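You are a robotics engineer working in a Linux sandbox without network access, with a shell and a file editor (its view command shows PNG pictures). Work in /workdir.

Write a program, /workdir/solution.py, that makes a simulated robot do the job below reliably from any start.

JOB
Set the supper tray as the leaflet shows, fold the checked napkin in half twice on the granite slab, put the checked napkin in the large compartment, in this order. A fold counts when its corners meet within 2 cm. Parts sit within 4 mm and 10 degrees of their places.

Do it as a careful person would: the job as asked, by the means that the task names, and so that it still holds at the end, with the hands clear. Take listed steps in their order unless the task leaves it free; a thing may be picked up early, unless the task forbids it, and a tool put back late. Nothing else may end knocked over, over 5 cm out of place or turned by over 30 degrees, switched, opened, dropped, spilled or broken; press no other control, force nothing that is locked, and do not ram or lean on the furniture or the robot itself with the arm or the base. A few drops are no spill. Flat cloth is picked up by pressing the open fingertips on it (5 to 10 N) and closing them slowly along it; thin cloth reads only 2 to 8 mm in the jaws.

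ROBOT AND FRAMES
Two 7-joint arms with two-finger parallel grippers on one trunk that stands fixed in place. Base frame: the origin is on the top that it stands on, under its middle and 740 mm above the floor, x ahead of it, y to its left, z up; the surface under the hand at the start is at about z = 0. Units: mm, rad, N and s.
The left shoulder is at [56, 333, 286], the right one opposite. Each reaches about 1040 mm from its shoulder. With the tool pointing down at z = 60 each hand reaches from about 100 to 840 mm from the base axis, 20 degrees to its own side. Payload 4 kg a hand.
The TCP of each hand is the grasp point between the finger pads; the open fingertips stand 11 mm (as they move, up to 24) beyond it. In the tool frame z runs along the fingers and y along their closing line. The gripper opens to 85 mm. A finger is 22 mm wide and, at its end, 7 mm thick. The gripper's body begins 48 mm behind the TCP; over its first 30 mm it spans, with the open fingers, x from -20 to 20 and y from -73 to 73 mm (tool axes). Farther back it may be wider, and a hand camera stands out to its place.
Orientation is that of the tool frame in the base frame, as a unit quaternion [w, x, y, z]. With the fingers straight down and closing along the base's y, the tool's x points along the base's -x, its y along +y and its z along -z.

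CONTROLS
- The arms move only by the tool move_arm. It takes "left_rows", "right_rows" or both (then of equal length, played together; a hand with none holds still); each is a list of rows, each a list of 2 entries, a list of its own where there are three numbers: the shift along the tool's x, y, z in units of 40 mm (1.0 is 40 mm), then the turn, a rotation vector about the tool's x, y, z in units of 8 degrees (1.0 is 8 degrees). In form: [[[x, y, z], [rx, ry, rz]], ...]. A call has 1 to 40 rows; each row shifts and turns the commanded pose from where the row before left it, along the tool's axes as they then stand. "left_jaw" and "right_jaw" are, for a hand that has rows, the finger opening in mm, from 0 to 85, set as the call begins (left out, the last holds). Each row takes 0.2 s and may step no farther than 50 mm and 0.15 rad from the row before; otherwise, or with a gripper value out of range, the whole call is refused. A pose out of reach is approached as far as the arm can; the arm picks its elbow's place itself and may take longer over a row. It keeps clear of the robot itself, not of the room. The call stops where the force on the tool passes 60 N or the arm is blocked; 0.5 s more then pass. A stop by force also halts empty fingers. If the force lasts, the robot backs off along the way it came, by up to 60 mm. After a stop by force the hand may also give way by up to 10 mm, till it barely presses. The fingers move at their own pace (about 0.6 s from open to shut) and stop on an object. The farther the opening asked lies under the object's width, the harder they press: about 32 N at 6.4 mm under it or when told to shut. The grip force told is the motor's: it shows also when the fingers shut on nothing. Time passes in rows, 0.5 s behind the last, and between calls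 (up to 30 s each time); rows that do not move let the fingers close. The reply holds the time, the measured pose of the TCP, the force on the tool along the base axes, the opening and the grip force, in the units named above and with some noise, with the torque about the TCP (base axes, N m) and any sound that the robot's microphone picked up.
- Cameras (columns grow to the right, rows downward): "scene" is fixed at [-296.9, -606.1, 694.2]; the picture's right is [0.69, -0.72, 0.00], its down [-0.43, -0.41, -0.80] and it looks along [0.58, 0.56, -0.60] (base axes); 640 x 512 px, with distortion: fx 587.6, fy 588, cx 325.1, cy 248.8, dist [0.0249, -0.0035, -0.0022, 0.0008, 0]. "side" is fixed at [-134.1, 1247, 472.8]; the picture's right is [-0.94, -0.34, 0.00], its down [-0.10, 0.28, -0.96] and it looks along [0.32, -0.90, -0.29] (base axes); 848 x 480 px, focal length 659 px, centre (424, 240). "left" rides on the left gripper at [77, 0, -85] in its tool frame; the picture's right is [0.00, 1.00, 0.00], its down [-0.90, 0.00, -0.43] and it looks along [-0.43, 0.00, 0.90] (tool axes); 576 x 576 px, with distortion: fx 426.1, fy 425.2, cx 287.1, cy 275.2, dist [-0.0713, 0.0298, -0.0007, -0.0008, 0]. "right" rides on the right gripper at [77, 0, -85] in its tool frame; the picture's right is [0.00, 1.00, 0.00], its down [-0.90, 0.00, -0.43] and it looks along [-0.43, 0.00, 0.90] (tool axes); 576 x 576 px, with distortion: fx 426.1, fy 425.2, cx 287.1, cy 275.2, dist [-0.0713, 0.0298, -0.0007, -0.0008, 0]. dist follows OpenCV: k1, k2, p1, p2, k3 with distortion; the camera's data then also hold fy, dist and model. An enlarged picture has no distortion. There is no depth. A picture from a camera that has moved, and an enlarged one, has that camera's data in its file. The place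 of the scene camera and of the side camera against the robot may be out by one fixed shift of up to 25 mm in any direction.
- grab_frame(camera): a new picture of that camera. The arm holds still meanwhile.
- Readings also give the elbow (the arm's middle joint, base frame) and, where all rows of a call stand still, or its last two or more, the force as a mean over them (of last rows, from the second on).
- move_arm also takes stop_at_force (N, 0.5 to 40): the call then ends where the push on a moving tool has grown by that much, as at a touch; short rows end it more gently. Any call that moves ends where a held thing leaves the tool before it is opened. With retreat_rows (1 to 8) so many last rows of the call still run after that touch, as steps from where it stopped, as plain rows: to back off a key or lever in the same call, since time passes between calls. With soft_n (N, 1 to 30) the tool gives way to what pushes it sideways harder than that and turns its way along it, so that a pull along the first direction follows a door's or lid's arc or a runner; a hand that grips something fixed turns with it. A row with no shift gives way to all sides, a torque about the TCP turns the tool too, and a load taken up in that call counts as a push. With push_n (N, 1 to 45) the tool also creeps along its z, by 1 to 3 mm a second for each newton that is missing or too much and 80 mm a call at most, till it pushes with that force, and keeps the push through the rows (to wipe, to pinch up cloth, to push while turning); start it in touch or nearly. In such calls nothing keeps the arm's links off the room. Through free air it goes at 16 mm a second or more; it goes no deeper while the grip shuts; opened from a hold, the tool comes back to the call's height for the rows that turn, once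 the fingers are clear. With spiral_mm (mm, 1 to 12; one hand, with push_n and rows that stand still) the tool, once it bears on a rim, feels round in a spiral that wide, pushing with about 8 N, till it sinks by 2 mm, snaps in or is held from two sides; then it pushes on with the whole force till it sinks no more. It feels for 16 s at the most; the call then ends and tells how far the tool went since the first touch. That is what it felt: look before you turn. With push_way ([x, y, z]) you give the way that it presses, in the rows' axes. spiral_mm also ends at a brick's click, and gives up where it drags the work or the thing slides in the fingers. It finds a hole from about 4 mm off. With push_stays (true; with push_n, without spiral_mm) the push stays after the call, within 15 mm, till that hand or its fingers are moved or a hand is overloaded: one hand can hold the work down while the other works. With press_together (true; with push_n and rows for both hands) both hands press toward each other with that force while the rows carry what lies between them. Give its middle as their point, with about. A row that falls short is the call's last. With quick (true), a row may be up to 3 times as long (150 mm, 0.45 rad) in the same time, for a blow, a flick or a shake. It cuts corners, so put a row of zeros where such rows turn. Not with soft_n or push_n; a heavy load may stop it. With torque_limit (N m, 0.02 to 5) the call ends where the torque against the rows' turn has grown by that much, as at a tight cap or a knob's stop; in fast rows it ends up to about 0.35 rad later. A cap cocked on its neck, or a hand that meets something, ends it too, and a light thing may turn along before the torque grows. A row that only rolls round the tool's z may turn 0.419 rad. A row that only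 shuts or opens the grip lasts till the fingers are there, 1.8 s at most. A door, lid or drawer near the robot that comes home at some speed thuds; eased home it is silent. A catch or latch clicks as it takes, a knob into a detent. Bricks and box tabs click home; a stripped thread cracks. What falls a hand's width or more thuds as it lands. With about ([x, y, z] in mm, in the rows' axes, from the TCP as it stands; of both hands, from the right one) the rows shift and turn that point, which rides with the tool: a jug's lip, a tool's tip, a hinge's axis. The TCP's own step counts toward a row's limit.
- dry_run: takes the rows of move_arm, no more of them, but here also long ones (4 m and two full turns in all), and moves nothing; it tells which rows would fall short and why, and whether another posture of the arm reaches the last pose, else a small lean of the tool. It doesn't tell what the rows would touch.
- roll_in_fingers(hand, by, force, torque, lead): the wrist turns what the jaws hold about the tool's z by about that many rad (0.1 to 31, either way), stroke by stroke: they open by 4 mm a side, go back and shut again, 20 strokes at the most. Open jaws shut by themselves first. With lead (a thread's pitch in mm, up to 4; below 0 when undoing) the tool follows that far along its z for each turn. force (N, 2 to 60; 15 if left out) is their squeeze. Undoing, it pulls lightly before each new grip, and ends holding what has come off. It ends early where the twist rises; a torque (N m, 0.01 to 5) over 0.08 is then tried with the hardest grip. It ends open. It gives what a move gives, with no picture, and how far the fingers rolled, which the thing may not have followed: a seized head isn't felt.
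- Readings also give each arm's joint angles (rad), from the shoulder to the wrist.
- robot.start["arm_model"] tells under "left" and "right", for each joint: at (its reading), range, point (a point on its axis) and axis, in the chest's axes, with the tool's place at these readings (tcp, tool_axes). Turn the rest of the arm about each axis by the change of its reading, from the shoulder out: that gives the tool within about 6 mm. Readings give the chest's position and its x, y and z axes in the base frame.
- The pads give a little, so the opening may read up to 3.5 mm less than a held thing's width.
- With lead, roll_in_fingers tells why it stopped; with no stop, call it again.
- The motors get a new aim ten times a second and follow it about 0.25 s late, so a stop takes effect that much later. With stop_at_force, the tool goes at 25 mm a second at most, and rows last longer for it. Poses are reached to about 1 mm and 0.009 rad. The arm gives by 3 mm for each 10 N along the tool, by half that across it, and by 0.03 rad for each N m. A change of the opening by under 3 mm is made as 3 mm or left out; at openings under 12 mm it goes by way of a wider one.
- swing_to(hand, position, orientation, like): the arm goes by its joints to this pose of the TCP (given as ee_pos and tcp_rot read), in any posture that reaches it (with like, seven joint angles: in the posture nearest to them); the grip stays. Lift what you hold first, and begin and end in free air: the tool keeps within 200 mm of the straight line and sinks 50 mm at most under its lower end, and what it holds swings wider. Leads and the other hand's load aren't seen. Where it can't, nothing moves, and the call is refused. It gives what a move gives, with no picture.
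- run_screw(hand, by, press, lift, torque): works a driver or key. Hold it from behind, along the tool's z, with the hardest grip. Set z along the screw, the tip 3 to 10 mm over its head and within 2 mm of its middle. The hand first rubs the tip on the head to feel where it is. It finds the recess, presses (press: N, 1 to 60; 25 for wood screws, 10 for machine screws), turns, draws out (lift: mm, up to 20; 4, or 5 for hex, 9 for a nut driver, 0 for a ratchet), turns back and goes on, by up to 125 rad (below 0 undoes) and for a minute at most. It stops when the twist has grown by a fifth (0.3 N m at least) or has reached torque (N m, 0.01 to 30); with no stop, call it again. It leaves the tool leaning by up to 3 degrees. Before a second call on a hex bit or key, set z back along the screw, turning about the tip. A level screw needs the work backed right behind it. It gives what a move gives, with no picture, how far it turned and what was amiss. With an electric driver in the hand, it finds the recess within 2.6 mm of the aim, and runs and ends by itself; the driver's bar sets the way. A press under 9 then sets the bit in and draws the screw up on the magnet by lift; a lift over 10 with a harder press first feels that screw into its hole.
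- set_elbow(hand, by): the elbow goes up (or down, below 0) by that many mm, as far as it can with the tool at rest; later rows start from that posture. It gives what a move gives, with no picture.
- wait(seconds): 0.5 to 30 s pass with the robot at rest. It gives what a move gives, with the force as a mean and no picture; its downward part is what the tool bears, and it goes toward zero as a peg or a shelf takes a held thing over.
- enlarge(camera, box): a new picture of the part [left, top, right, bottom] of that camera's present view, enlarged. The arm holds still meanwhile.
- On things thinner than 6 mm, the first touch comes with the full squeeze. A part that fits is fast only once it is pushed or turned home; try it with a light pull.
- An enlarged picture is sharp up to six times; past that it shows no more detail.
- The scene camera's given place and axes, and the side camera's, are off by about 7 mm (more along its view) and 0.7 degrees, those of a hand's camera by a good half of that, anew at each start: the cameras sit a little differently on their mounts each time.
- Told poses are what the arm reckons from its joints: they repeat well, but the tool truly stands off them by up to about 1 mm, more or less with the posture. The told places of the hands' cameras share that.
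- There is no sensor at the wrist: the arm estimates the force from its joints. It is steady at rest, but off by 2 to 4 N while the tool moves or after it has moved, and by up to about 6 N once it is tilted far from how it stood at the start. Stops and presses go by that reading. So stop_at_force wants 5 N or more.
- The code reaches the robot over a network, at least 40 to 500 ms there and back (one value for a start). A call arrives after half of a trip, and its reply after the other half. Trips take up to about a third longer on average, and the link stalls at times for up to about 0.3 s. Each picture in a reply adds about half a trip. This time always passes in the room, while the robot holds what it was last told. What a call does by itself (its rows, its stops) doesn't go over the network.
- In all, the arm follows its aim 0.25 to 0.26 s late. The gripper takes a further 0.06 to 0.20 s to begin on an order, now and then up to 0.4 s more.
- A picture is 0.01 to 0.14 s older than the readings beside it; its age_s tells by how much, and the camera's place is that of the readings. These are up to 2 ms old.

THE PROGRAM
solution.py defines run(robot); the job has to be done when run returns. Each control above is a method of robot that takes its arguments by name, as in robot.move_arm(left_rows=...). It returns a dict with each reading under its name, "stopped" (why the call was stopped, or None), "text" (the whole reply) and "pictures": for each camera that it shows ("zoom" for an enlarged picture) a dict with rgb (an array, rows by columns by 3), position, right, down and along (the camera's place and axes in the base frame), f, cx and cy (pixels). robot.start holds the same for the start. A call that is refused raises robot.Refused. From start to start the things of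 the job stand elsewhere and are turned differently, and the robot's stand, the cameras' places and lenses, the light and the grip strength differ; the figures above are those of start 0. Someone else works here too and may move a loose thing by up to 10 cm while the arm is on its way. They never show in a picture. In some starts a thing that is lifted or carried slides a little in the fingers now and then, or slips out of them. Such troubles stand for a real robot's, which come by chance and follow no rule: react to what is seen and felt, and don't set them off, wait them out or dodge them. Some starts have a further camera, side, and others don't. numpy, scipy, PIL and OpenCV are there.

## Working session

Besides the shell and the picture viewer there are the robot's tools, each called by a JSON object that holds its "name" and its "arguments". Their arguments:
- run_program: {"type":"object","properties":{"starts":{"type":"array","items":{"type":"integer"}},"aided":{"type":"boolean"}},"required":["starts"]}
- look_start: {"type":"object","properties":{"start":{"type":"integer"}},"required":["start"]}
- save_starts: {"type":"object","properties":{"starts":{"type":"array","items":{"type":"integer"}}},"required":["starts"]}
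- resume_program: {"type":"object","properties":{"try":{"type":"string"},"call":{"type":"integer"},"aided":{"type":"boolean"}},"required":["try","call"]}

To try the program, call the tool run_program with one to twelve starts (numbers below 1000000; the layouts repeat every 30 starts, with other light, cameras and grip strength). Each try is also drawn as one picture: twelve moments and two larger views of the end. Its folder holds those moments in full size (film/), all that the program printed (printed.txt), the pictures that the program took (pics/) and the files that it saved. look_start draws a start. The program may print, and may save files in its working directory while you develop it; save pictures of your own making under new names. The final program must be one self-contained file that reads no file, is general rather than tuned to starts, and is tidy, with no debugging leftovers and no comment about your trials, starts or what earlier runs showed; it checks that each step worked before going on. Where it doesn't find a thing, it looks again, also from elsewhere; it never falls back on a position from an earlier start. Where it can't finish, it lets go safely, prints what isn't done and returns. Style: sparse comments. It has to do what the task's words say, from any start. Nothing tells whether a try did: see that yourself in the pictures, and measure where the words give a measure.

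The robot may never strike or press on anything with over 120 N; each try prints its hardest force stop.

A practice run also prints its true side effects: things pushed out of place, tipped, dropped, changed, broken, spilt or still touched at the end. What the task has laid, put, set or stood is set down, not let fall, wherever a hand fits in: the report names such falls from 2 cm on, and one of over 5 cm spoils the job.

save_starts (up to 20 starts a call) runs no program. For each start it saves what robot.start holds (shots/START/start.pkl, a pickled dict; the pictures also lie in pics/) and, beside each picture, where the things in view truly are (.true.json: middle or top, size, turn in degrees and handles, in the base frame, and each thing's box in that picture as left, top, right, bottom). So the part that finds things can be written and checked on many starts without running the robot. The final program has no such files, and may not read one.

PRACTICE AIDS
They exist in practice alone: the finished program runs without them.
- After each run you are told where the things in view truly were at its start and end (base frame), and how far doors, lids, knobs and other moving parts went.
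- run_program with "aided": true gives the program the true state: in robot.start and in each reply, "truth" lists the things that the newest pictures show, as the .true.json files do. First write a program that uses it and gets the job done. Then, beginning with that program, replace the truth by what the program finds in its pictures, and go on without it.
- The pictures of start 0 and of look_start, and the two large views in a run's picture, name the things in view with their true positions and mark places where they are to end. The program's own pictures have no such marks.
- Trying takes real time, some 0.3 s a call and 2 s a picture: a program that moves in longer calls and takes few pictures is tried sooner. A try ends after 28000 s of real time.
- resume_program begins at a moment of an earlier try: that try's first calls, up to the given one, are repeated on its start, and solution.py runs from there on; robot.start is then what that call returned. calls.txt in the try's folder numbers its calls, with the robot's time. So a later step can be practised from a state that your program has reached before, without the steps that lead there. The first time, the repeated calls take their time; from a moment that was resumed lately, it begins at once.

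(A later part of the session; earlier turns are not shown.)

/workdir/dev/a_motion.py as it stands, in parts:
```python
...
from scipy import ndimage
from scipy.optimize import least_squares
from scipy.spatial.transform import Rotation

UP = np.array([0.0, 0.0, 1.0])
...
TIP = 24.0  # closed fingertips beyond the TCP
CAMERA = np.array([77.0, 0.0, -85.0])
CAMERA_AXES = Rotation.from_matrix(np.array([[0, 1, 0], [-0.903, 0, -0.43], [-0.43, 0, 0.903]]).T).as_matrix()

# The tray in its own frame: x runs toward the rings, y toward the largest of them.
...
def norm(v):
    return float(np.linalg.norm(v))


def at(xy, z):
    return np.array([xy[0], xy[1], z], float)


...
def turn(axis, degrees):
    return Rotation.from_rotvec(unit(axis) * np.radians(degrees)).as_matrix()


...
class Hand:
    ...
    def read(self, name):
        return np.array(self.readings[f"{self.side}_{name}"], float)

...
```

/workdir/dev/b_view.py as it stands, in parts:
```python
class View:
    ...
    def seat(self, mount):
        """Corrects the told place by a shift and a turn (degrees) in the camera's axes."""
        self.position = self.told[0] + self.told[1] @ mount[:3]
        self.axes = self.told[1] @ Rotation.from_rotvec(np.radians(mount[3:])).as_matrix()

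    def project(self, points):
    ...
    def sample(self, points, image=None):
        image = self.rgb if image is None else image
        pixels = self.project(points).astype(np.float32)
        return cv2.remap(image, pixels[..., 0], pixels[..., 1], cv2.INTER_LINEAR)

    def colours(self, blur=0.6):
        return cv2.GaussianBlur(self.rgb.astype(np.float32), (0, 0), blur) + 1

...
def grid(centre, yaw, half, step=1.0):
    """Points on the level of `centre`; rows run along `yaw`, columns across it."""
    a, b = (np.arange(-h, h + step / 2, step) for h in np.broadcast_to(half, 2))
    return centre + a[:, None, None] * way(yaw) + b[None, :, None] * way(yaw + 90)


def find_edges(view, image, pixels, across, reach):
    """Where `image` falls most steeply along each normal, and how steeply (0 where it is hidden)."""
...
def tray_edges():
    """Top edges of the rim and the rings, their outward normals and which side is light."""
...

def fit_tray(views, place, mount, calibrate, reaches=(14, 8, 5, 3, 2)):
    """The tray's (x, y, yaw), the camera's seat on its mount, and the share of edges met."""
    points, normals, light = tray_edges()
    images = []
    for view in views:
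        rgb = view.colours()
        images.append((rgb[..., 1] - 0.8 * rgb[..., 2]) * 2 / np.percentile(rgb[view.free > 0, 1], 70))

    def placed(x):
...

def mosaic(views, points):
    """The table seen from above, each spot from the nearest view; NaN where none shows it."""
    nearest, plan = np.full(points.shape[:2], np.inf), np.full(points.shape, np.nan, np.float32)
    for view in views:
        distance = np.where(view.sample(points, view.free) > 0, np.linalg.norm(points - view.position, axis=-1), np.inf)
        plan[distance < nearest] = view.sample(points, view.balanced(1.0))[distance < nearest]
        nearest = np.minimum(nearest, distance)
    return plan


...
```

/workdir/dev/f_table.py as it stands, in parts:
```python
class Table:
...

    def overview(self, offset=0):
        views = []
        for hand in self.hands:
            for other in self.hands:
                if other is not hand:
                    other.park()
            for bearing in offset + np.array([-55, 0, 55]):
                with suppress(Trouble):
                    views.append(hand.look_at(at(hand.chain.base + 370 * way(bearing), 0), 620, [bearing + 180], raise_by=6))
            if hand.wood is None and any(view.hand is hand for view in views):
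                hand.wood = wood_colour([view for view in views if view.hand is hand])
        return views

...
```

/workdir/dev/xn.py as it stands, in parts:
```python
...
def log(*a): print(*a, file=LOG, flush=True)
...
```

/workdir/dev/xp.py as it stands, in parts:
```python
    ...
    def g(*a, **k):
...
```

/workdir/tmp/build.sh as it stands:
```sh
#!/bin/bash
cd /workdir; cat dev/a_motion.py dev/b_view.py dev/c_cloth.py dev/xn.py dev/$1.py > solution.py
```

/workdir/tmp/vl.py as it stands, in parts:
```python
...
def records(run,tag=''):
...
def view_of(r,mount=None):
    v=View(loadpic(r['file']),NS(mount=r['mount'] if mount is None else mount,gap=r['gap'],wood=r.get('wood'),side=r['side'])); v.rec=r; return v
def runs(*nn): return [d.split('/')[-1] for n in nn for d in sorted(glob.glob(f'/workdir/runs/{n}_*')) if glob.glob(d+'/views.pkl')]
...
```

```bash
cd /workdir; grep -h "LOC use" runs/027_start*/log.txt runs/026*/log.txt | cut -c1-200; cat tmp/vl.py; for s in 5471 5478 5461 5463; do echo == $s; grep LOC runs/027_start$s/log.txt | cut -c1-170 | head -34; done
```

```text
LOC use  ('right', array([ 357. , -435.2,   -1.2]), array([-0.3, -2.1, -7.1, -0.1,  0.3,  0. ])) #20
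LOC use  ('left', array([356.5, 200. ,   0.4]), array([-13.6,  -9.3, -15.1,  -1.5,   1.6,   0. ])) #26
LOC use  ('right', array([ 356.5, -224.7,   -0.5]), array([ 0.6,  0.7, -1.5,  0.1, -0.2, -0. ])) #20
LOC use  ('left', array([391.9, 233.6,  -0.2]), array([-11.7, -13.9,  -6. ,  -2.2,   1. ,  -0. ])) #25
LOC use  ('left', array([357.6, 129.7,  -0.4]), array([-19.1,  -2.2, -16.2,  -0.6,   2.2,   0. ])) #23
LOC use  ('left', array([392.3, 164.8,  -0.1]), array([-18. ,  -0.3,  -5.8,  -1. ,   1.8,   0. ])) #24
LOC use  ('left', array([356.8, 129.4,  -1.5]), array([-0.9, -3.1,  4.7, -0. ,  0.1, -0. ])) #25
LOC use  ('right', array([ 358.7, -152.6,   -0.6]), array([  0. , -21.4, -10.6,  -2.5,   0.1,   0. ])) #20
LOC use  ('left', array([357.4, 130.5,  -0.8]), array([ 3.4, -1.7, 14.2, -0.1, -0.1, -0. ])) #25
LOC use  ('right', array([ 356.5, -224.7,   -0.6]), array([ 0. ,  0.6, -1.6,  0. , -0.2, -0. ])) #20
import json,cv2,numpy as np,glob,sys,pickle,time
for _f in sorted(glob.glob('/workdir/dev/[a-h]_*.py')): exec(open(_f).read())
sys.path.insert(0,'/workdir/tmp'); from mont import mont
np.set_printoptions(precision=1, suppress=True, linewidth=200)
def loadpic(f):
    j=json.load(open(f[:-4]+'.json')); j['rgb']=cv2.imread(f)[...,::-1]; return j
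def plan_view(V,c,half,z,res=1.0):
    g=np.arange(-half,half,res); X,Y=np.meshgrid(c[0]-g,c[1]-g,indexing='ij')
    return np.ascontiguousarray(V.sample(np.stack([X,Y,np.full_like(X,z)],-1))[...,::-1])
def plan_px(P,c,half,res): P=np.atleast_2d(P); return np.stack([(c[1]+half-P[:,1])/res,(c[0]+half-P[:,0])/res],1).round().astype(np.int32)
def pics(run): return sorted(f for f in glob.glob(f'/workdir/runs/{run}/pics/*.png') if '/000_' not in f)
def tagged(run):
    tags=[l.split()[1:] for l in open(f'/workdir/runs/{run}/log.txt') if l.startswith('PIC')]
    g=[f for f in pics(run) if 'zoom' not in f]
    if run.endswith('2880'): g=g[:17]+g[18:]
    return [(' '.join(t),f,'left' if 'left' in f else 'right') for t,f in zip(tags,g)]
def things(layout):
    T={}
    for f in glob.glob(f'/workdir/shots/{layout%30}/pics/*.true.json'):
        for t in json.load(open(f))['things']: T[t['name']]=t
    return T
NAMES=dict(cup='soup cup',cover='soup cup cover',dish='relish dish',salt='salt pot',pepper='pepper pot',spoon='beech soup spoon')
def records(run,tag=''):
    out=[]; files=iter(f for f in pics(run) if 'left' in f or 'right' in f)
    with open(f'/workdir/runs/{run}/views.pkl','rb') as f:
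        while True:
            try: r=pickle.load(f)
            except EOFError: break
            r['file']=next(files,None); r['run']=run
            if r['tag'].startswith(tag) and r['file']: out.append(r)
    return out
from types import SimpleNamespace as NS
def view_of(r,mount=None):
    v=View(loadpic(r['file']),NS(mount=r['mount'] if mount is None else mount,gap=r['gap'],wood=r.get('wood'),side=r['side'])); v.rec=r; return v
def runs(*nn): return [d.split('/')[-1] for n in nn for d in sorted(glob.glob(f'/workdir/runs/{n}_*')) if glob.glob(d+'/views.pkl')]
def tpose(r,n):
    t=r['truth'][NAMES[n]]; return at(t['centre'],t['foot_top_z'][0]),turn(UP,t['yaw']+90)
def woods(run):
    S=records(run,'survey'); return {s:wood_colour([view_of(r) for r in S if r['side']==s]) for s in {r['side'] for r in S}}
def views_of(run,tag,W=None):
    W=W or woods(run); out=[]
    for r in records(run,tag): v=view_of(r); v.hand.wood=W[r['side']]; out.append(v)
    return out
== 5471
LOC use  ('left', array([357.6, 129.7,  -0.4]), array([-19.1,  -2.2, -16.2,  -0.6,   2.2,   0. ])) #23
LOC survey  ([array([550. , 176.2,   0. ])], [('cup', array([248.7, 336.6])), ('cover', array([335.2, 313.8])), ('dish', array([415.5, 370.5])), ('salt', array([513.9, 42
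LOC take cup (False, 30.0, array([ 0.5, -9.1,  5.7])) #29
LOC take cup (False, 30.0, array([-11. ,  -5.2,   5.7])) #34
LOC take cup (False, 29.6, array([-3.4, -8.2,  5.7])) #40
LOC take cup (False, 30.8, array([-10.9,  -5.4,   5.7])) #45
LOC take cup (False, 30.4, array([-3.6, -8.1,  5.7])) #51
LOC take cup (False, 29.6, array([-10.9,  -5.7,   5.7])) #56
LOC take cup (False, 30.4, array([-3.4, -8.1,  5.7])) #62
LOC take cup (False, 30.0, array([-10.7,  -5.4,   5.7])) #67
LOC take cup (False, 30.8, array([-3.4, -8.1,  5.7])) #73
LOC take cup (False, 30.4, array([-10.5,  -5.5,   5.7])) #78
== 5478
LOC use  ('left', array([356.8, 129.4,  -1.5]), array([-0.9, -3.1,  4.7, -0. ,  0.1, -0. ])) #25
LOC survey  ([array([552. , 174.4,   0. ])], [('cup', array([209.6, 328.2])), ('cover', array([355.4, 345.3])), ('dish', array([453.8, 373.6])), ('salt', array([496. , 54
LOC moved soup cup [208. 330.  34. -82.   0.] [217. 344.  34. -82.   0.] call 30 grab_frame [222.7 291.4 121.6]
LOC moved soup cup [217. 344.  34. -82.   0.] [241. 380.  34. -80.   0.] call 31 grab_frame [222.7 291.4 121.6]
LOC take cup (False, 30.1, array([-29.7, -46.4,   0. ])) #31
LOC moved soup cup [241. 380.  34. -80.   0.] [252. 397.  34. -80.   0.] call 32 move_arm [258.9 361.2 229.6]
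LOC sits cup (True, 'high -1.4', 'off', array([-1.7,  0.2]), 'lean', array([0.3, 0.4]), 'true', (array([-1. ,  2.3,  0. ]), 0, -112.0)) #47
LOC stopped stopped in row 10 (left hand): the held thing left the tool; the commanded pose is now the measured one
LOC put cover False #58
LOC take cover (False, 45.0, array([-0.2,  1.6, 14.7])) #64
LOC take cover (False, 45.0, array([-0.7,  1.6, 14.7])) #68
LOC take cover (False, 45.0, array([-0.7,  1.7, 14.7])) #72
LOC take cover (False, 45.0, array([-0.8,  1.8, 14.7])) #76
LOC take cover (False, 45.0, array([-0.5,  1.6, 14.7])) #80
LOC take cover (False, 45.0, array([-0.6,  1.9, 14.7])) #84
LOC take cover (False, 45.0, array([-0.6,  1.6, 14.7])) #88
LOC take cover (False, 45.0, array([-0.2,  1.7, 14.7])) #92
LOC take cover (False, 45.0, array([-0.4,  1.8, 14.7])) #96
== 5461
LOC use  ('right', array([ 357. , -435.2,   -1.2]), array([-0.3, -2.1, -7.1, -0.1,  0.3,  0. ])) #20
LOC survey  ([array([ 552. , -389.3,    0. ]), array([552.2, 382.8,   0. ])], [('cup', array([ 114. , -223.1])), ('cover', array([ 300.5, -245.8])), ('dish', array([ 435.
LOC spiral ['the right tool went since the first touch: [0.9, -0.5, -0.1]']
LOC moved supper tray [ 356. -435.    9.  -91.    0.] [ 351. -438.    9.  -91.    0.] call 37 move_arm [ 476.8 -386.3   74.5]
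LOC see_tray  [0. 0. 0.] #41
LOC sits cup (False, 'high 1.1', 'off', array([-5.4, -1.7]), 'lean', array([-0.5, -0.9]), 'true', (array([-5.8, -2.6,  0. ]), 0, -121.0)) #41
LOC put cup False #41
LOC see_tray  [0. 0. 0.] #53
LOC spiral ['the right tool went since the first touch: [0.1, 0.7, -2.9]']
LOC moved supper tray [ 351. -438.    9.  -91.    0.] [ 356. -432.    9.  -90.    0.] call 56 move_arm [ 463.6 -309.8   78. ]
LOC see_tray  [-2.3  3.2  0.8] #60
LOC sits cup (False, 'high 3.7', 'off', array([-7.3,  4.5]), 'lean', array([-0.9,  2.6]), 'true', (array([-2.8,  5.4, -2. ]), 10, -120.0)) #60
LOC put cup False #60
LOC see_tray  [-2.7  2.7  0.7] #71
LOC spiral ['the right tool went since the first touch: [1.6, -0.4, -4.0]']
LOC see_tray  [-0.4  2.5  0.1] #78
LOC sits cup (True, 'high 1.9', 'off', array([0.3, 2.7]), 'lean', array([0.3, 0.2]), 'true', (array([1.2, 3.4, 0. ]), 0, -122.0)) #78
LOC see_tray  [0.1 2.6 0.3] #88
LOC sits cover (True, 'high 0.3', 'off', array([-0. , -0.4]), 'lean', array([-0.9,  0.3]), 'true', (array([ 0.9, -0.3, -0.1]), 0, -127.0)) #94
LOC see_tray  [0.7 2.9 0.2] #104
LOC see_tray  [0.7 3.4 0.2] #110
LOC sits dish (True, 'high -0.7', 'off', array([1.1, 4.2]), 'lean', array([-0.1, -0.4]), 'true', (array([1.9, 3.4, 0. ]), 0, -84.0)) #110
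LOC sits salt (np.True_, 'high 1.6', 'off', array([1.7, 3.5]), 'lean', array([-0.4, -1.5]), 'true', (array([1.2, 2. , 0. ]), 0, 149.0)) #128
LOC see_tray  [0.8 3.9 0.1] #138
LOC see_tray  [1.  3.7 0.1] #144
LOC sits pepper (np.True_, 'high -0.2', 'off', array([1.2, 2.3]), 'lean', array([-1.2,  2.5]), 'true', (array([1.2, 3.9, 0. ]), 0, -91.0)) #144
LOC see_tray  [0. 0. 0.] #156
LOC sits spoon (False, 'high 0.0', 'off', array([ 1., -1.]), 'lean', array([0., 0.]), 'true', (array([ 2.2, -1.1,  0. ]), 0, -91.0)) #165
LOC put spoon False #165
LOC see_tray  [0. 0. 0.] #176
LOC sits spoon (np.True_, 'high 5.6', 'off', array([1.8, 2.3]), 'lean', array([0., 0.]), 'true', (array([3.2, 1.9, 0. ]), 0, -92.0)) #183
LOC done 409.1
== 5463
LOC use  ('right', array([ 356.5, -224.7,   -0.5]), array([ 0.6,  0.7, -1.5,  0.1, -0.2, -0. ])) #20
LOC survey  ([array([ 551. , -178.6,    0. ]), array([553.6, 605.2,   0. ])], [('cup', array([ 99.3, -75.4])), ('cover', array([260.5, -16.8])), ('dish', array([402.2, -4
LOC sits cup (True, 'high 0.9', 'off', array([ 0.9, -0.3]), 'lean', array([0., 0.]), 'true', (array([1.6, 0.7, 0. ]), 0, 165.0)) #36
LOC sits cover (True, 'high 1.2', 'off', array([0.3, 0. ]), 'lean', array([ 0.5, -0.1]), 'true', (array([-0.3,  1.1, -0.1]), 0, -156.0)) #54
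LOC sits dish (True, 'high 1.1', 'off', array([1.8, 0.1]), 'lean', array([-0.2,  0.2]), 'true', (array([1.4, 0.7, 0. ]), 0, -142.0)) #70
LOC sits salt (np.True_, 'high 0.3', 'off', array([-0.6, -0.2]), 'lean', array([1.2, 1.2]), 'true', (array([1. , 1.6, 0. ]), 0, 149.0)) #86
LOC moved pepper pot [ 475.  150.   27. -144.    0.] [ 419.  145.   27. -133.    0.] call 92 move_arm [476.8 150.   37.4]
LOC take pepper (False, 54.4, array([57.5,  4.9,  0. ])) #94
LOC sits pepper (np.True_, 'high -0.0', 'off', array([ 0.5, -0. ]), 'lean', array([-1.3,  1.1]), 'true', (array([-1.5,  1. ,  0. ]), 0, 155.0)) #134
LOC see_tray  [-4.7  0.2  0.1] #151
LOC sits spoon (False, 'high 3.0', 'off', array([-0.2,  0.6]), 'lean', array([0., 0.]), 'true', (array([-0.5,  2.1,  0. ]), 0, -90.0)) #151
LOC put spoon False #151
LOC sits spoon (False, 'high 2.9', 'off', array([-3. ,  0.3]), 'lean', array([0., 0.]), 'true', (array([-3.5,  2.1,  0. ]), 0, -90.0)) #168
LOC put spoon False #168
LOC see_tray  [-4.9  0.1  0.2] #185
LOC sits spoon (False, 'high 2.9', 'off', array([ 1., -1.]), 'lean', array([0., 0.]), 'true', (array([0.5, 1.1, 0. ]), 0, -90.0)) #185
LOC put spoon False #185
LOC sits spoon (False, 'high 2.1', 'off', array([-3.2,  1.2]), 'lean', array([0., 0.]), 'true', (array([-3.5,  3.1,  0. ]), 0, -90.0)) #204
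LOC put spoon False #204
LOC see_tray  [-4.8  0.3  0.2] #221
LOC sits spoon (False, 'high 3.2', 'off', array([-0.3, -0.3]), 'lean', array([0., 0.]), 'true', (array([-0.5,  1.1,  0. ]), 0, -91.0)) #221
LOC put spoon False #221
LOC sits spoon (False, 'high 2.0', 'off', array([-3. , -0.4]), 'lean', array([0., 0.]), 'true', (array([-3.5,  1.1,  0. ]), 0, -91.0)) #240
LOC put spoon False #240
LOC sits spoon (np.True_, 'high 2.4', 'off', array([ 0.7, -0.3]), 'lean', array([0., 0.]), 'true', (array([0.5, 1.1, 0. ]), 0, -91.0)) #257
LOC done 536.4
```

```bash
cd /workdir; cat > tmp/t24.py <<'EOF'
exec(open('/workdir/tmp/vl.py').read())
def fit_tray2(views, place, mount, calibrate, reaches=(14, 8, 5, 3, 2), sig=(2.5,2.5,7,.3,.3,.3), noise=2.0):
    points, normals, light = tray_edges()
    images = []
    for view in views:
        rgb = view.colours()
        images.append((rgb[..., 1] - 0.8 * rgb[..., 2]) * 2 / np.percentile(rgb[view.free > 0, 1], 70))
    give = np.array([12, 12, 2, *sig]) if calibrate else np.array([4,4,.5])
    def placed(x):
        x = x * give
        for view in views:
            view.seat(x[3:] if calibrate else mount)
        return points @ turn(UP, place[2] + x[2]).T + at(place + x[:3], 0)
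    def misses(x):
        world = placed(x)
        return np.concatenate([np.sum((view.project(world[use]) - pixels) * across, axis=1) for view, (use, pixels, across) in zip(views, found)])
    x = np.zeros(len(give))
    for reach in reaches:
        world, outward, found, expected = placed(x), normals @ turn(UP, place[2]).T, [], 0
        for view, image in zip(views, images):
            pixels, across = view.across(world, outward * light)
            pixels, steep = find_edges(view, image, pixels, across, reach)
            bare = (np.sum((world - view.position) * outward, axis=1) > 0) & (steep != 0)
            use = bare & (steep > 0.035)
            expected += bare.sum()
            found.append((use, pixels[use], across[use]))
        for _ in range(5):
            miss = misses(x)
            jac = np.array([misses(x + d) - miss for d in 0.01 * np.eye(len(x))]) * 100
            weight = 1 / (1 + (4 * miss / reach) ** 2) / noise**2
            x = x - np.linalg.solve(jac * weight @ jac.T + np.eye(len(x)), jac @ (weight * miss) + x)
    share = float(np.sum(np.abs(misses(x)) < 1.3) / expected)
    x = x * give
    return place + x[:3], x[3:] if calibrate else mount, share
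if __name__=='__main__':
  for run in runs('026','027'):
    R=records(run); U=[r for r in R if r['tag']=='use']
    for side in {r['side'] for r in U}:
        u=[r for r in U if r['side']==side][:3]
        V=[view_of(r,np.zeros(6)) for r in u]; t=u[0]['truth']['supper tray']
        print(run,side,'true',t['centre'][:2],t['yaw']+90,'start',u[0]['tray'])
        print('   old',*fit_tray(V,u[0]['tray'],np.zeros(6),True))
        for noise in (1,3): print('   new',noise,*fit_tray2(V,u[0]['tray'],np.zeros(6),True,noise=noise))
EOF
python tmp/t24.py
```

```text
026_start5460 left true [357.0, 130.0] -1.0 start [364.6 131.9  -0.4]
   old [357.4 130.5  -0.8] [ 3.4 -1.9 14.2 -0.1 -0.1 -0. ] 0.9696969696969697
   new 1 [357.4 130.5  -0.8] [ 3.2 -1.8 14.2 -0.1 -0.  -0.1] 0.9686888454011742
   new 3 [357.4 130.6  -0.8] [ 2.2 -1.  14.3 -0.   0.1 -0. ] 0.9677103718199609
026_start5463 right true [357.0, -223.0] -1.0 start [ 355.9 -227.2   -0.5]
   old [ 356.5 -224.7   -0.6] [ 0.4  0.7 -1.5  0.1 -0.2 -0. ] 0.9941348973607038
   new 1 [ 356.5 -224.7   -0.5] [ 0.3  0.8 -1.5  0.1 -0.2 -0. ] 0.9912023460410557
   new 3 [ 356.5 -224.7   -0.5] [-0.2  0.4 -1.5  0.  -0.1 -0. ] 0.9912109375
027_start5461 right true [357.0, -435.0] -1.0 start [ 355.  -431.7   -1.1]
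   old [ 357.  -435.2   -1.2] [-0.3 -2.1 -7.1 -0.1  0.3  0. ] 0.9980525803310614
   new 1 [ 357.  -435.2   -1.3] [-0.2 -2.  -7.1 -0.1  0.2  0.1] 0.9980525803310614
   new 3 [ 357.  -435.2   -1.2] [ 0.5 -1.1 -7.   0.   0.2  0. ] 0.9980525803310614
027_start5462 left true [357.0, 201.0] -1.0 start [358.4 200.2  -0. ]
   old [356.5 200.    0.4] [-13.6  -9.3 -15.1  -1.5   1.6   0. ] 0.8160696999031946
   new 1 [355.5 201.   -0.2] [-0.9  1.  -9.5 -0.2 -0.   0. ] 0.8533980582524272
   new 3 [355.4 201.1  -0.3] [-0.3  1.3 -9.2 -0.1 -0.1 -0. ] 0.9873540856031129
027_start5463 right true [357.0, -223.0] -1.0 start [ 356.1 -227.1   -0.5]
   old [ 356.5 -224.7   -0.5] [ 0.6  0.7 -1.5  0.1 -0.2 -0. ] 0.990234375
   new 1 [ 356.5 -224.7   -0.5] [ 0.6  0.8 -1.5  0.1 -0.2 -0. ] 0.98828125
   new 3 [ 356.5 -224.7   -0.5] [-0.1  0.4 -1.6  0.  -0.1 -0. ] 0.9882697947214076
027_start5467 left true [392.0, 236.0] -1.0 start [396.3 229.8  -1. ]
   old [391.9 233.6  -0.2] [-11.7 -13.9  -6.   -2.2   1.   -0. ] 0.8223938223938224
   new 1 [390.8 235.   -0.8] [-2.5  0.  -0.7 -0.4 -0.2 -0. ] 0.8208092485549133
   new 3 [390.7 235.1  -0.8] [-1.8  1.4 -0.1 -0.3 -0.3 -0. ] 0.9142581888246628
027_start5471 left true [357.0, 130.0] -1.0 start [353.2 129.   -1.4]
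   old [357.6 129.7  -0.4] [-19.1  -2.2 -16.2  -0.6   2.2   0. ] 0.7644230769230769
   new 1 [356.7 130.8  -1.3] [ -1.6   2.5 -11.5   0.1   0.    0. ] 0.9351403678606002
   new 3 [356.7 130.8  -1.3] [ -1.    1.6 -11.6  -0.   -0.   -0. ] 0.9370764762826719
027_start5473 left true [392.0, 166.0] -1.0 start [400.1 162.1  -1.1]
   old [392.3 164.8  -0.1] [-18.   -0.3  -5.8  -1.    1.8   0. ] 0.8275193798449613
   new 1 [391.7 165.7  -0.8] [-3.1  3.9 -2.1 -0.4 -0.1  0. ] 0.8756073858114675
   new 3 [391.7 165.8  -0.8] [-2.   3.7 -1.9 -0.4 -0.2 -0. ] 0.9728155339805825
027_start5478 left true [357.0, 130.0] -1.0 start [359.5 130.4  -1.3]
   old [356.8 129.4  -1.5] [-0.9 -3.1  4.7 -0.   0.1 -0. ] 0.99317738791423
   new 1 [356.8 129.4  -1.4] [-0.9 -2.9  4.7 -0.   0.1 -0. ] 0.9922027290448343
   new 3 [356.8 129.4  -1.5] [-0.3 -2.1  4.7  0.1  0.1 -0. ] 0.9921951219512195
027_start5483 right true [357.0, -152.0] -1.0 start [ 354.5 -149.9   -1. ]
   old [ 358.7 -152.6   -0.6] [  0.  -21.4 -10.6  -2.5   0.1   0. ] 0.8005836575875487
   new 1 [ 358.  -153.2   -0.6] [  3.5  -7.1 -10.   -0.9  -0.3  -0. ] 0.8058252427184466
   new 3 [ 358.3 -153.8   -0.8] [  0.7  -0.2 -10.   -0.1  -0.    0. ] 0.788235294117647
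```

```bash
cd /workdir; cat > tmp/t25.py <<'EOF'
__name__='x'; exec(open('/workdir/tmp/t24.py').read())
run='027_start5483'; u=[r for r in records(run) if r['tag']=='use'][:3]
V=[view_of(r,np.zeros(6)) for r in u]
for reaches in ((14,8,5,3,2),(14,10,7,5,4,3,2),(14,14,8,8,5,5,3,3,2,2)):
    res=fit_tray2(V,u[0]['tray'],np.zeros(6),True,reaches,noise=3); print(*res)
res=fit_tray2(V,u[0]['tray'],np.zeros(6),True,noise=3)
P=tray_edges()[0]@turn(UP,res[0][2]).T+at(res[0],0); ims=[]
for v in V:
    im=cv2.resize(v.rgb[...,::-1],None,fx=1.6,fy=1.6,interpolation=cv2.INTER_CUBIC)
    for p in v.project(P): cv2.circle(im,tuple(((p+.5)*1.6-.5).round().astype(int).tolist()),1,(0,0,255),-1)
    ims.append(im[60:760,60:860])
cv2.imwrite('tmp/m1.png',np.hstack(ims[:2]))
EOF
python tmp/t25.py
```

```text
[ 358.3 -153.8   -0.8] [  0.7  -0.2 -10.   -0.1  -0.    0. ] 0.788235294117647
[ 358.3 -153.8   -0.8] [  0.7  -0.1 -10.1  -0.1  -0.    0. ] 0.7911764705882353
[ 358.2 -153.9   -0.8] [  0.7  -0.1 -10.2  -0.1  -0.    0. ] 0.7941176470588235
```

View /workdir/tmp/m1.png

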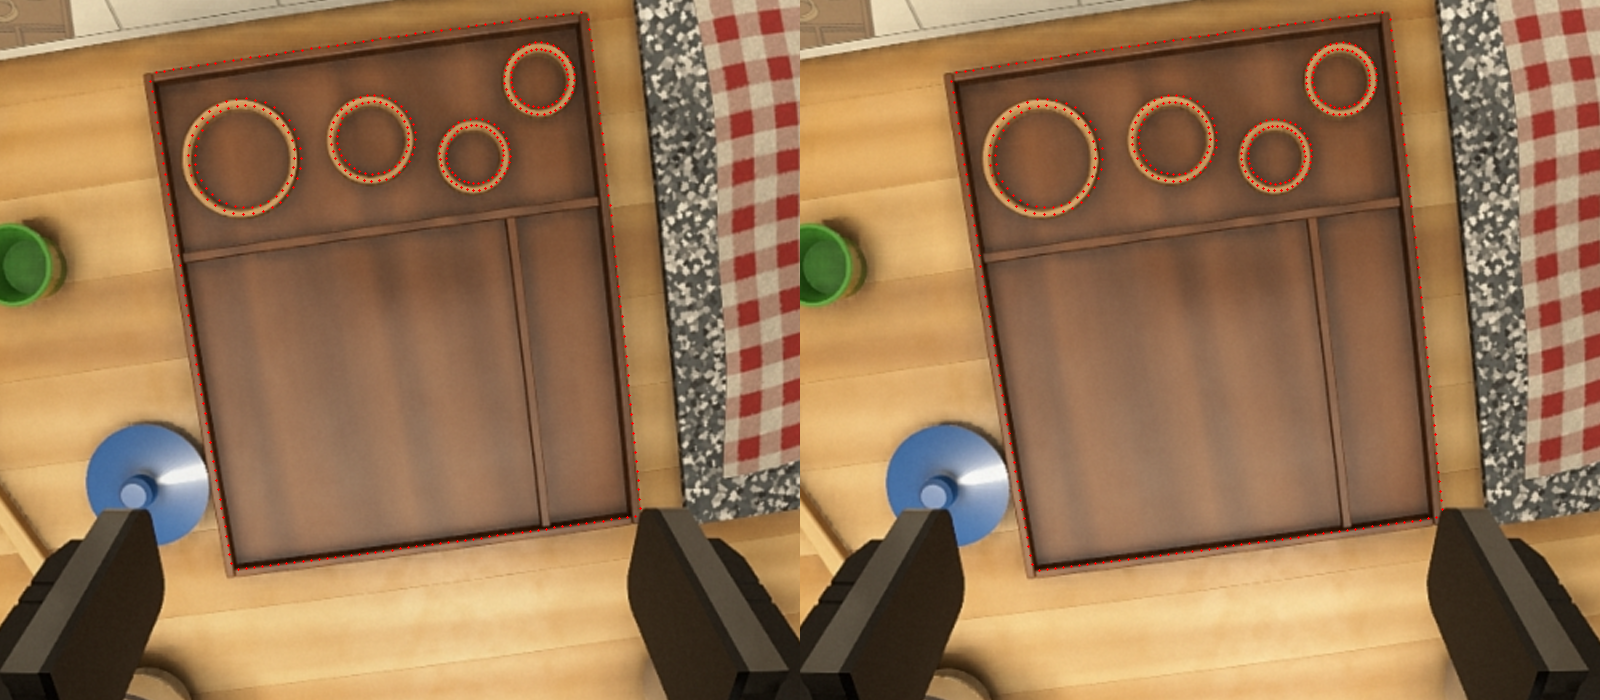

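```bash
cd /workdir; python - <<'EOF'
import re
s=open('dev/b_view.py').read()
a=s.index('def fit_tray('); b=s.index('def mosaic(')
new='''def fit_tray(views, place, mount, give, reaches=(14, 9, 6, 4, 3, 2)):
    """The tray's (x, y, yaw), the camera's seat on its mount, and the share of edges met.
    give: how far the first three or all nine of these figures may be off."""
    points, normals, light = tray_edges()
    first, give, images = np.concatenate([place, mount]), np.array(give, float), []
    for view in views:
        rgb = view.colours()
        images.append((rgb[..., 1] - 0.8 * rgb[..., 2]) * 2 / np.percentile(rgb[view.free > 0, 1], 70))

    def figures(x):
        return first + np.pad(x * give, (0, 9 - len(x)))

    def placed(x):
        for view in views:
            view.seat(figures(x)[3:])
        return points @ turn(UP, figures(x)[2]).T + at(figures(x), 0)

    def misses(x):
        world = placed(x)
        return np.concatenate([np.sum((view.project(world[use]) - pixels) * across, axis=1)
                               for view, (use, pixels, across) in zip(views, found)])

    x = np.zeros(len(give))
    for reach in reaches:
        world, outward, found, expected = placed(x), normals @ turn(UP, place[2]).T, [], 0
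        for view, image in zip(views, images):
            pixels, across = view.across(world, outward * light)
            pixels, steep = find_edges(view, image, pixels, across, reach)
            bare = (np.sum((world - view.position) * outward, axis=1) > 0) & (steep != 0)
            use = bare & (steep > 0.035)
            expected += bare.sum()
            found.append((use, pixels[use], across[use]))
        # The rim has a second edge just inside the first, so the rings lead while the fit is coarse.
        trust = np.concatenate([np.where(light[use, 0] > 0, 0.15, 0.15 if reach < 5 else 0.01) for use, _, _ in found])
        for _ in range(4):
            miss = misses(x)
            jac = np.array([misses(x + d) - miss for d in 0.01 * np.eye(len(x))]) * 100
            weight = trust / (1 + (3 * miss / reach) ** 2)
            x = x - np.linalg.solve(jac * weight @ jac.T + np.eye(len(x)), jac @ (weight * miss) + x)
    return figures(x)[:3], figures(x)[3:], float(np.sum(np.abs(misses(x)) < 1.3) / max(expected, 40))


'''
open('dev/b_view.py','w').write(s[:a]+new+s[b:])
s=open('dev/a_motion.py').read()
s=s.replace('from scipy.optimize import least_squares\n','')
s=s.replace('CAMERA = np.array([77.0, 0.0, -85.0])\n','CAMERA = np.array([77.0, 0.0, -85.0])\nMOUNT_GIVE = (2.5, 2.5, 7.0, 0.3, 0.3, 0.3)\n')
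open('dev/a_motion.py','w').write(s)
EOF
grep -n least_squares dev/[a-h]_*.py dev/xn.py
cat > tmp/t24.py <<'EOF'
exec(open('/workdir/tmp/vl.py').read())
rng=np.random.default_rng(0)
G=(10,10,1.5,*MOUNT_GIVE)
for run in runs('025','026','027'):
    R=records(run); U=[r for r in R if r['tag'] in('use','calibrate')]
    for side in {r['side'] for r in U}:
        u=[r for r in U if r['side']==side][:3]
        V=[view_of(r,np.zeros(6)) for r in u]; t=u[0]['truth']['supper tray']; tp=np.array([*t['centre'][:2],t['yaw']+90])
        t0=time.time(); P,M,sh=fit_tray(V,u[0]['tray'] if u[0].get('tray') is not None else tp,np.zeros(6),G)
        out=[]
        for k in range(6):
            r=fit_tray(V,P+rng.normal(0,1,3)*[5,5,.7],M+rng.normal(0,1,6)*MOUNT_GIVE,G); out.append(r[2])
        print(run,side,P-tp,M,'%.2f'%sh,np.round(np.array(out)*100).astype(int),'%.1fs'%((time.time()-t0)/7))
EOF
python tmp/t24.py
```

```text
025_start5431 right [ 0.1 -1.   0.1] [-0.2  6.8  0.1 -0.5 -0.2 -0. ] 0.99 [99 99 99 99 99 99] 0.1s
025_start5433 right [ 0.5  0.6 -0.1] [ 2.3 -1.9 -4.1 -0.2  0.3  0. ] 1.00 [100 100 100 100 100 100] 0.1s
025_start5434 right [1.1 0.  0.5] [-0.  -3.  -7.2 -0.   0.2  0.1] 0.99 [99 99 99 99 99 99] 0.1s
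025_start5437 left [ 0.6 -0.2  0.2] [ 0.7 -0.4 -3.9  0.1  0.   0. ] 0.97 [96 97 97 97 97 96] 0.1s
025_start5440 left [ 0.7 -1.  -0.2] [-0.1 -4.2  1.4  0.1  0.1 -0. ] 0.99 [99 99 99 99 99 99] 0.1s
025_start5441 left [ 0.5  0.7 -0.1] [ 1.  -0.8 -3.9  0.1  0.3  0. ] 0.98 [98 98 98 98 98 98] 0.1s
025_start5443 left [ 0.5 -0.3  0.4] [-2.3  0.1  3.   0.3 -0.1 -0. ] 0.97 [97 97 97 97 97 97] 0.1s
025_start5444 right [-0.3  0.1  0.1] [ 1.7 -1.9 -0.4  0.2  0.3  0. ] 0.98 [98 98 98 98 98 98] 0.1s
025_start5453 right [ 0.   0.1 -0.2] [-0.1 -1.   7.1 -0.1 -0.1 -0. ] 0.97 [97 97 97 98 97 97] 0.1s
026_start5460 left [0.4 0.6 0.2] [ 2.4 -1.2 14.3 -0.1  0.1 -0. ] 0.97 [97 97 97 97 97 97] 0.1s
026_start5463 right [-0.5 -1.7  0.5] [-0.1  0.5 -1.5  0.  -0.1 -0. ] 0.99 [99 99 99 99 99 99] 0.1s
027_start5461 right [ 0.  -0.2 -0.2] [ 0.3 -1.3 -7.  -0.   0.2  0. ] 1.00 [100 100 100 100 100 100] 0.1s
027_start5462 left [-1.5  0.1  0.7] [-0.2  1.3 -9.2 -0.1 -0.1 -0. ] 0.99 [99 99 99 99 99 99] 0.1s
027_start5463 right [-0.4 -1.7  0.5] [ 0.   0.5 -1.6  0.  -0.1 -0. ] 0.99 [99 99 99 99 99 99] 0.1s
027_start5467 left [-1.3 -0.9  0.2] [-1.7  1.2 -0.1 -0.3 -0.3 -0. ] 0.92 [92 92 92 92 92 92] 0.1s
027_start5471 left [-0.3  0.8 -0.3] [ -1.1   1.7 -11.5  -0.   -0.    0. ] 0.94 [94 94 94 94 94 94] 0.1s
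027_start5473 left [-0.3 -0.2  0.1] [-2.   3.7 -1.9 -0.4 -0.2 -0. ] 0.97 [97 97 97 97 97 97] 0.1s
027_start5478 left [-0.2 -0.6 -0.5] [-0.4 -2.3  4.7  0.1  0.1 -0. ] 0.99 [99 99 99 99 99 99] 0.1s
027_start5483 right [-1.4  0.9  0.1] [ 0.2 -0.6 -2.3 -0.   0.   0. ] 0.98 [98 98 98 98 98 98] 0.1s
```

```bash
cd /workdir; ls start0/pics; ls runs/00[3-6]*/pics | head -60; ls tmp/*.png | head -40
```

```text
000_left.json
000_left.png
000_right.json
000_right.png
000_scene.json
000_scene.png
000_side.json
000_side.png
runs/003_start0/pics:
000_left.json
000_left.png
000_right.json
000_right.png
000_scene.json
000_scene.png
000_side.json
000_side.png
002_left.json
002_left.png
003_zoom.json
003_zoom.png
004_zoom.json
004_zoom.png
005_zoom.json
005_zoom.png
006_zoom.json
006_zoom.png
008_left.json
008_left.png
011_left.json
011_left.png
013_right.json
013_right.png

runs/004_start3/pics:
000_left.json
000_left.png
000_right.json
000_right.png
000_scene.json
000_scene.png
000_side.json
000_side.png
030_right.json
030_right.png
034_right.json
034_right.png
041_right.json
041_right.png
043_right.json
043_right.png
044_zoom.json
044_zoom.png
046_zoom.json
046_zoom.png
049_zoom.json
049_zoom.png
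051_zoom.json
051_zoom.png
056_right.json
056_right.png
057_zoom.json
057_zoom.png

runs/005_start12/pics:
000_left.json
000_left.png
000_right.json
tmp/m1.png
tmp/m2.png
tmp/m3.png
```

View /workdir/start0/pics/000_scene.png

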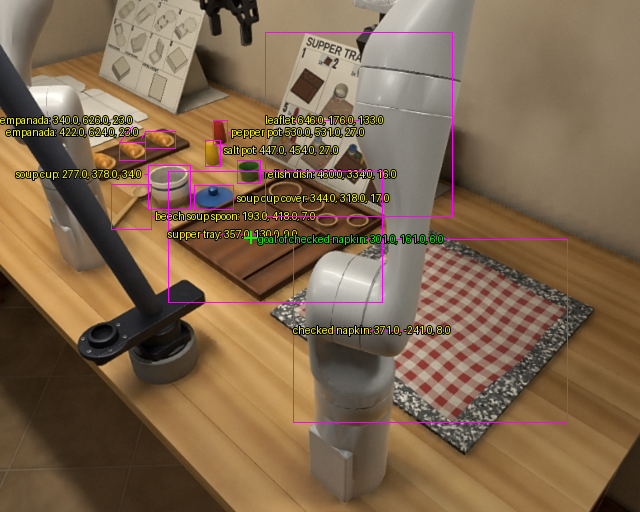

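```bash
cd /workdir; python - <<'EOF'
import cv2,numpy as np
ims=[cv2.imread(f'runs/003_start0/pics/{n}') for n in ('002_left.png','003_zoom.png','004_zoom.png','005_zoom.png','006_zoom.png')]
print([i.shape for i in ims])
ims=[cv2.resize(i,(640,int(640*i.shape[0]/i.shape[1]))) for i in ims]
h=max(i.shape[0] for i in ims); ims=[np.pad(i,((0,h-i.shape[0]),(0,0),(0,0))) for i in ims]+[np.zeros((h,640,3),np.uint8)]
cv2.imwrite('tmp/m1.png',np.vstack([np.hstack(ims[:3]),np.hstack(ims[3:6])]))
EOF
```

```text
[(576, 576, 3), (576, 576, 3), (576, 576, 3), (576, 576, 3), (576, 576, 3)]
```

View /workdir/tmp/m1.png

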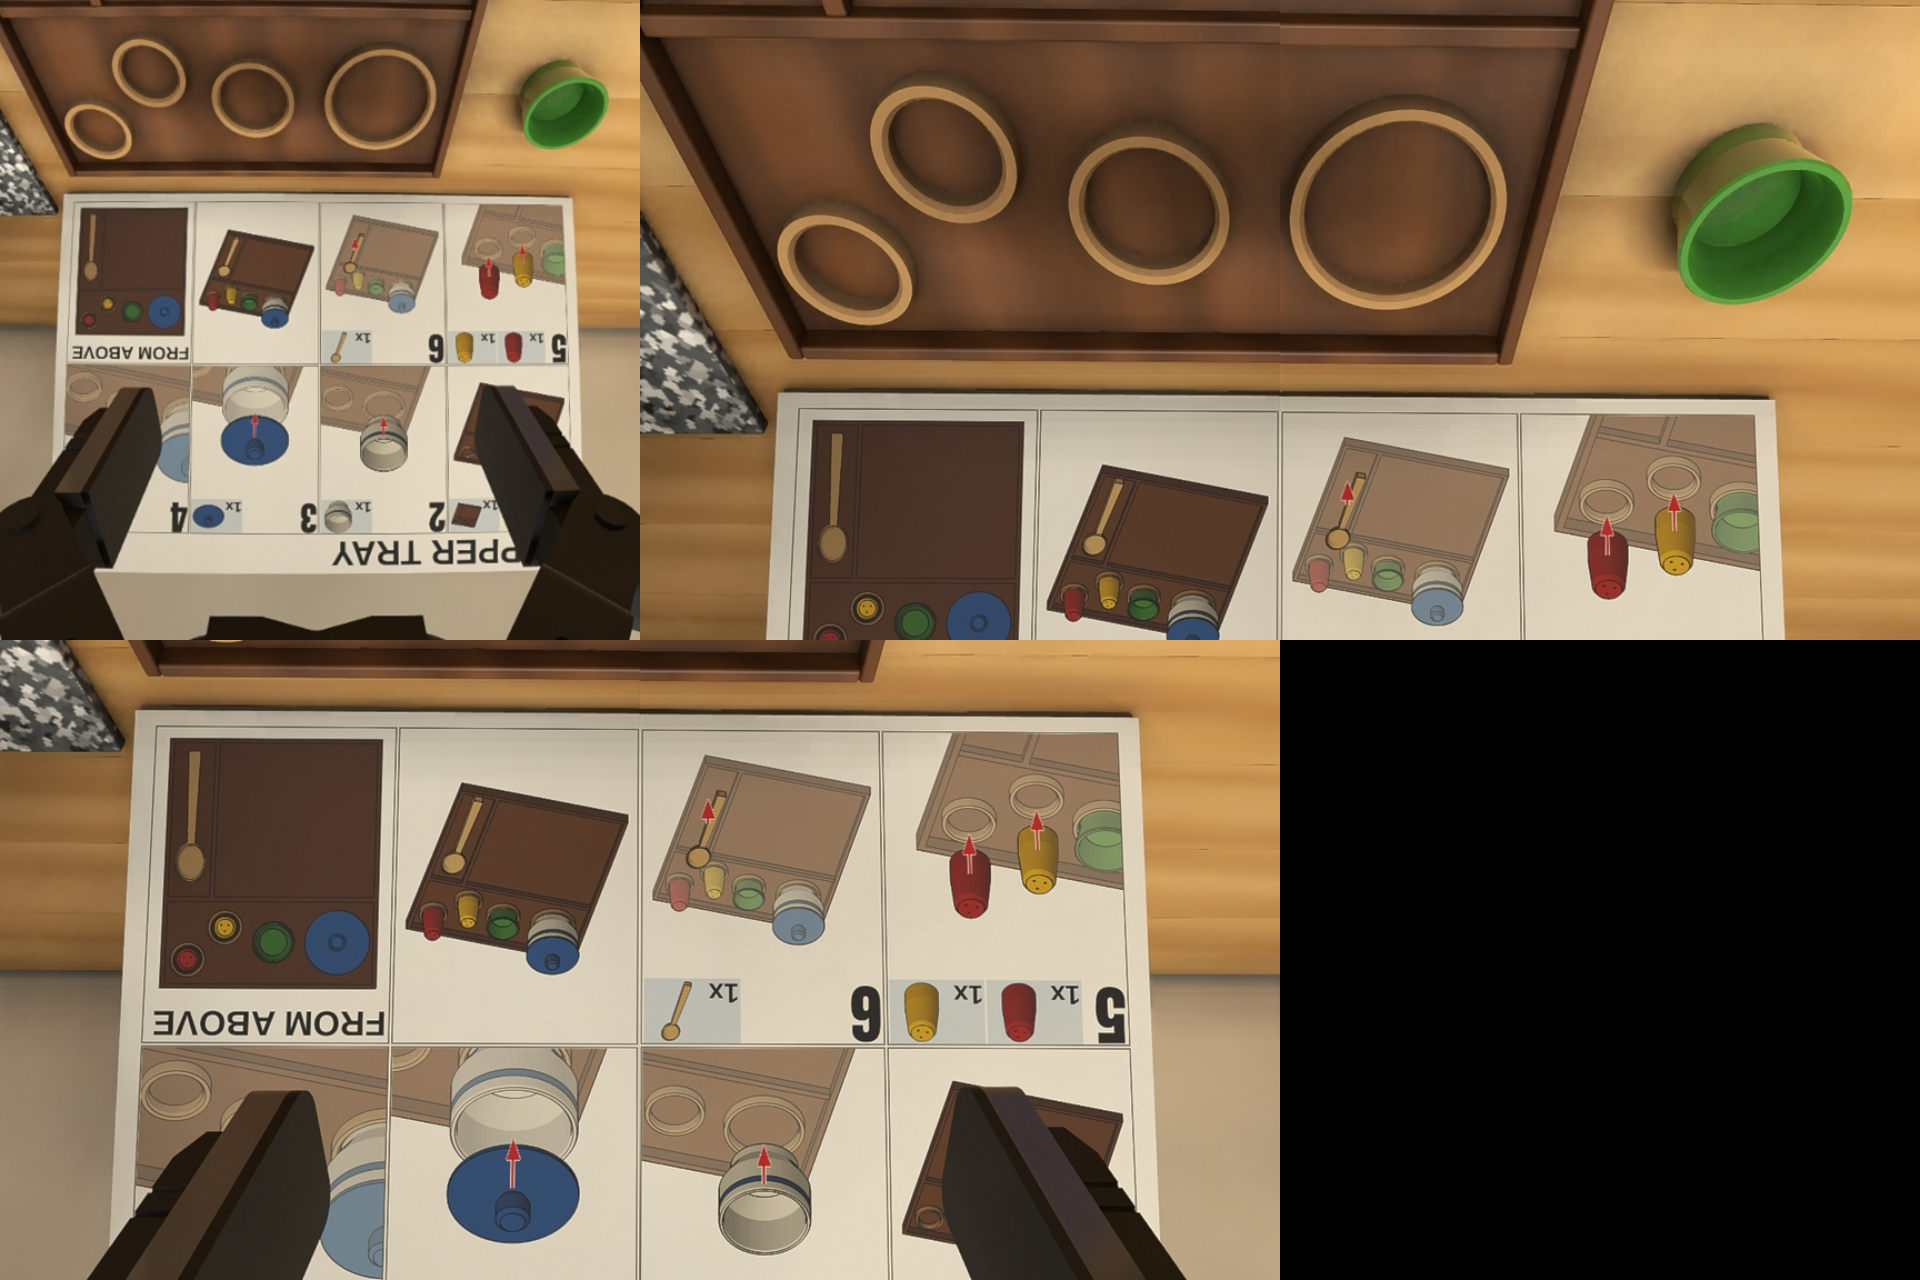

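```bash
cd /workdir; cat > tmp/t26.py <<'EOF'
exec(open('/workdir/tmp/vl.py').read())
ims=[]; plans=[]
for run in runs('025','027'):
    R=[r for r in records(run) if r['tag'] in('overview','survey','use','calibrate')]
    t=R[-1]['truth']['supper tray']; tp=np.array([*t['centre'][:2],t['yaw']+90]); lf=R[-1]['truth']['leaflet']
    foot=np.array([tp[0]+195,lf['centre'][1],0]); up=np.array([.44,0,.9])
    P=foot+np.arange(150,0,-.7)[:,None,None]*up+np.arange(210,-210,-.7)[None,:,None]*np.array([0,1,0])
    V=[view_of(r,np.zeros(6)) for r in R]
    v=max(V,key=lambda v:v.sample(P,v.free).mean()/norm(v.position-foot)**.3)
    im=np.ascontiguousarray(v.sample(P)[...,::-1]); cv2.putText(im,run[-4:],(5,20),0,.6,(0,0,255),2); ims.append(im)
    u=[r for r in R if r['tag'] in('use','calibrate')][:3]; V=[view_of(r,np.zeros(6)) for r in u]
    p,m,_=fit_tray(V,tp,np.zeros(6),(10,10,1.5,*MOUNT_GIVE))
    for v in V:
        G=grid(at(p,18),p[2],(180,160),.5); g=np.log(v.sample(G,v.colours(.3))[...,1]); f=v.sample(G,v.free)>0; plans.append(np.where(f,g-np.median(g[f]),np.nan))
ims=ims[:16]
cv2.imwrite('tmp/m1.png',np.vstack([np.hstack(ims[i:i+3]) for i in range(0,15,3)]))
M=np.nanmean(plans,0); cv2.imwrite('tmp/m2.png',np.uint8(np.clip(np.nan_to_num(M)*110+110,0,255)))
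px=M[:,330:520].mean(1); py=M[100:400].mean(0)
for nm,pr,o in(('x',px,180),('y',py,160)):
    d=np.gradient(pr); print(nm,[(i/2-o,round(float(d[i]),2)) for i in range(1,len(d)-1) if abs(d[i])>.03 and abs(d[i])>=max(abs(d[i-1]),abs(d[i+1]))])
EOF
python tmp/t26.py 2>&1 | grep -v Warn
```

```text
Traceback (most recent call last):
  File "/workdir/tmp/t26.py", line 5, in <module>
    t=R[-1]['truth']['supper tray']; tp=np.array([*t['centre'][:2],t['yaw']+90]); lf=R[-1]['truth']['leaflet']
      ~~~~~~~~~~~~~~^^^^^^^^^^^^^^^
KeyError: 'supper tray'
```

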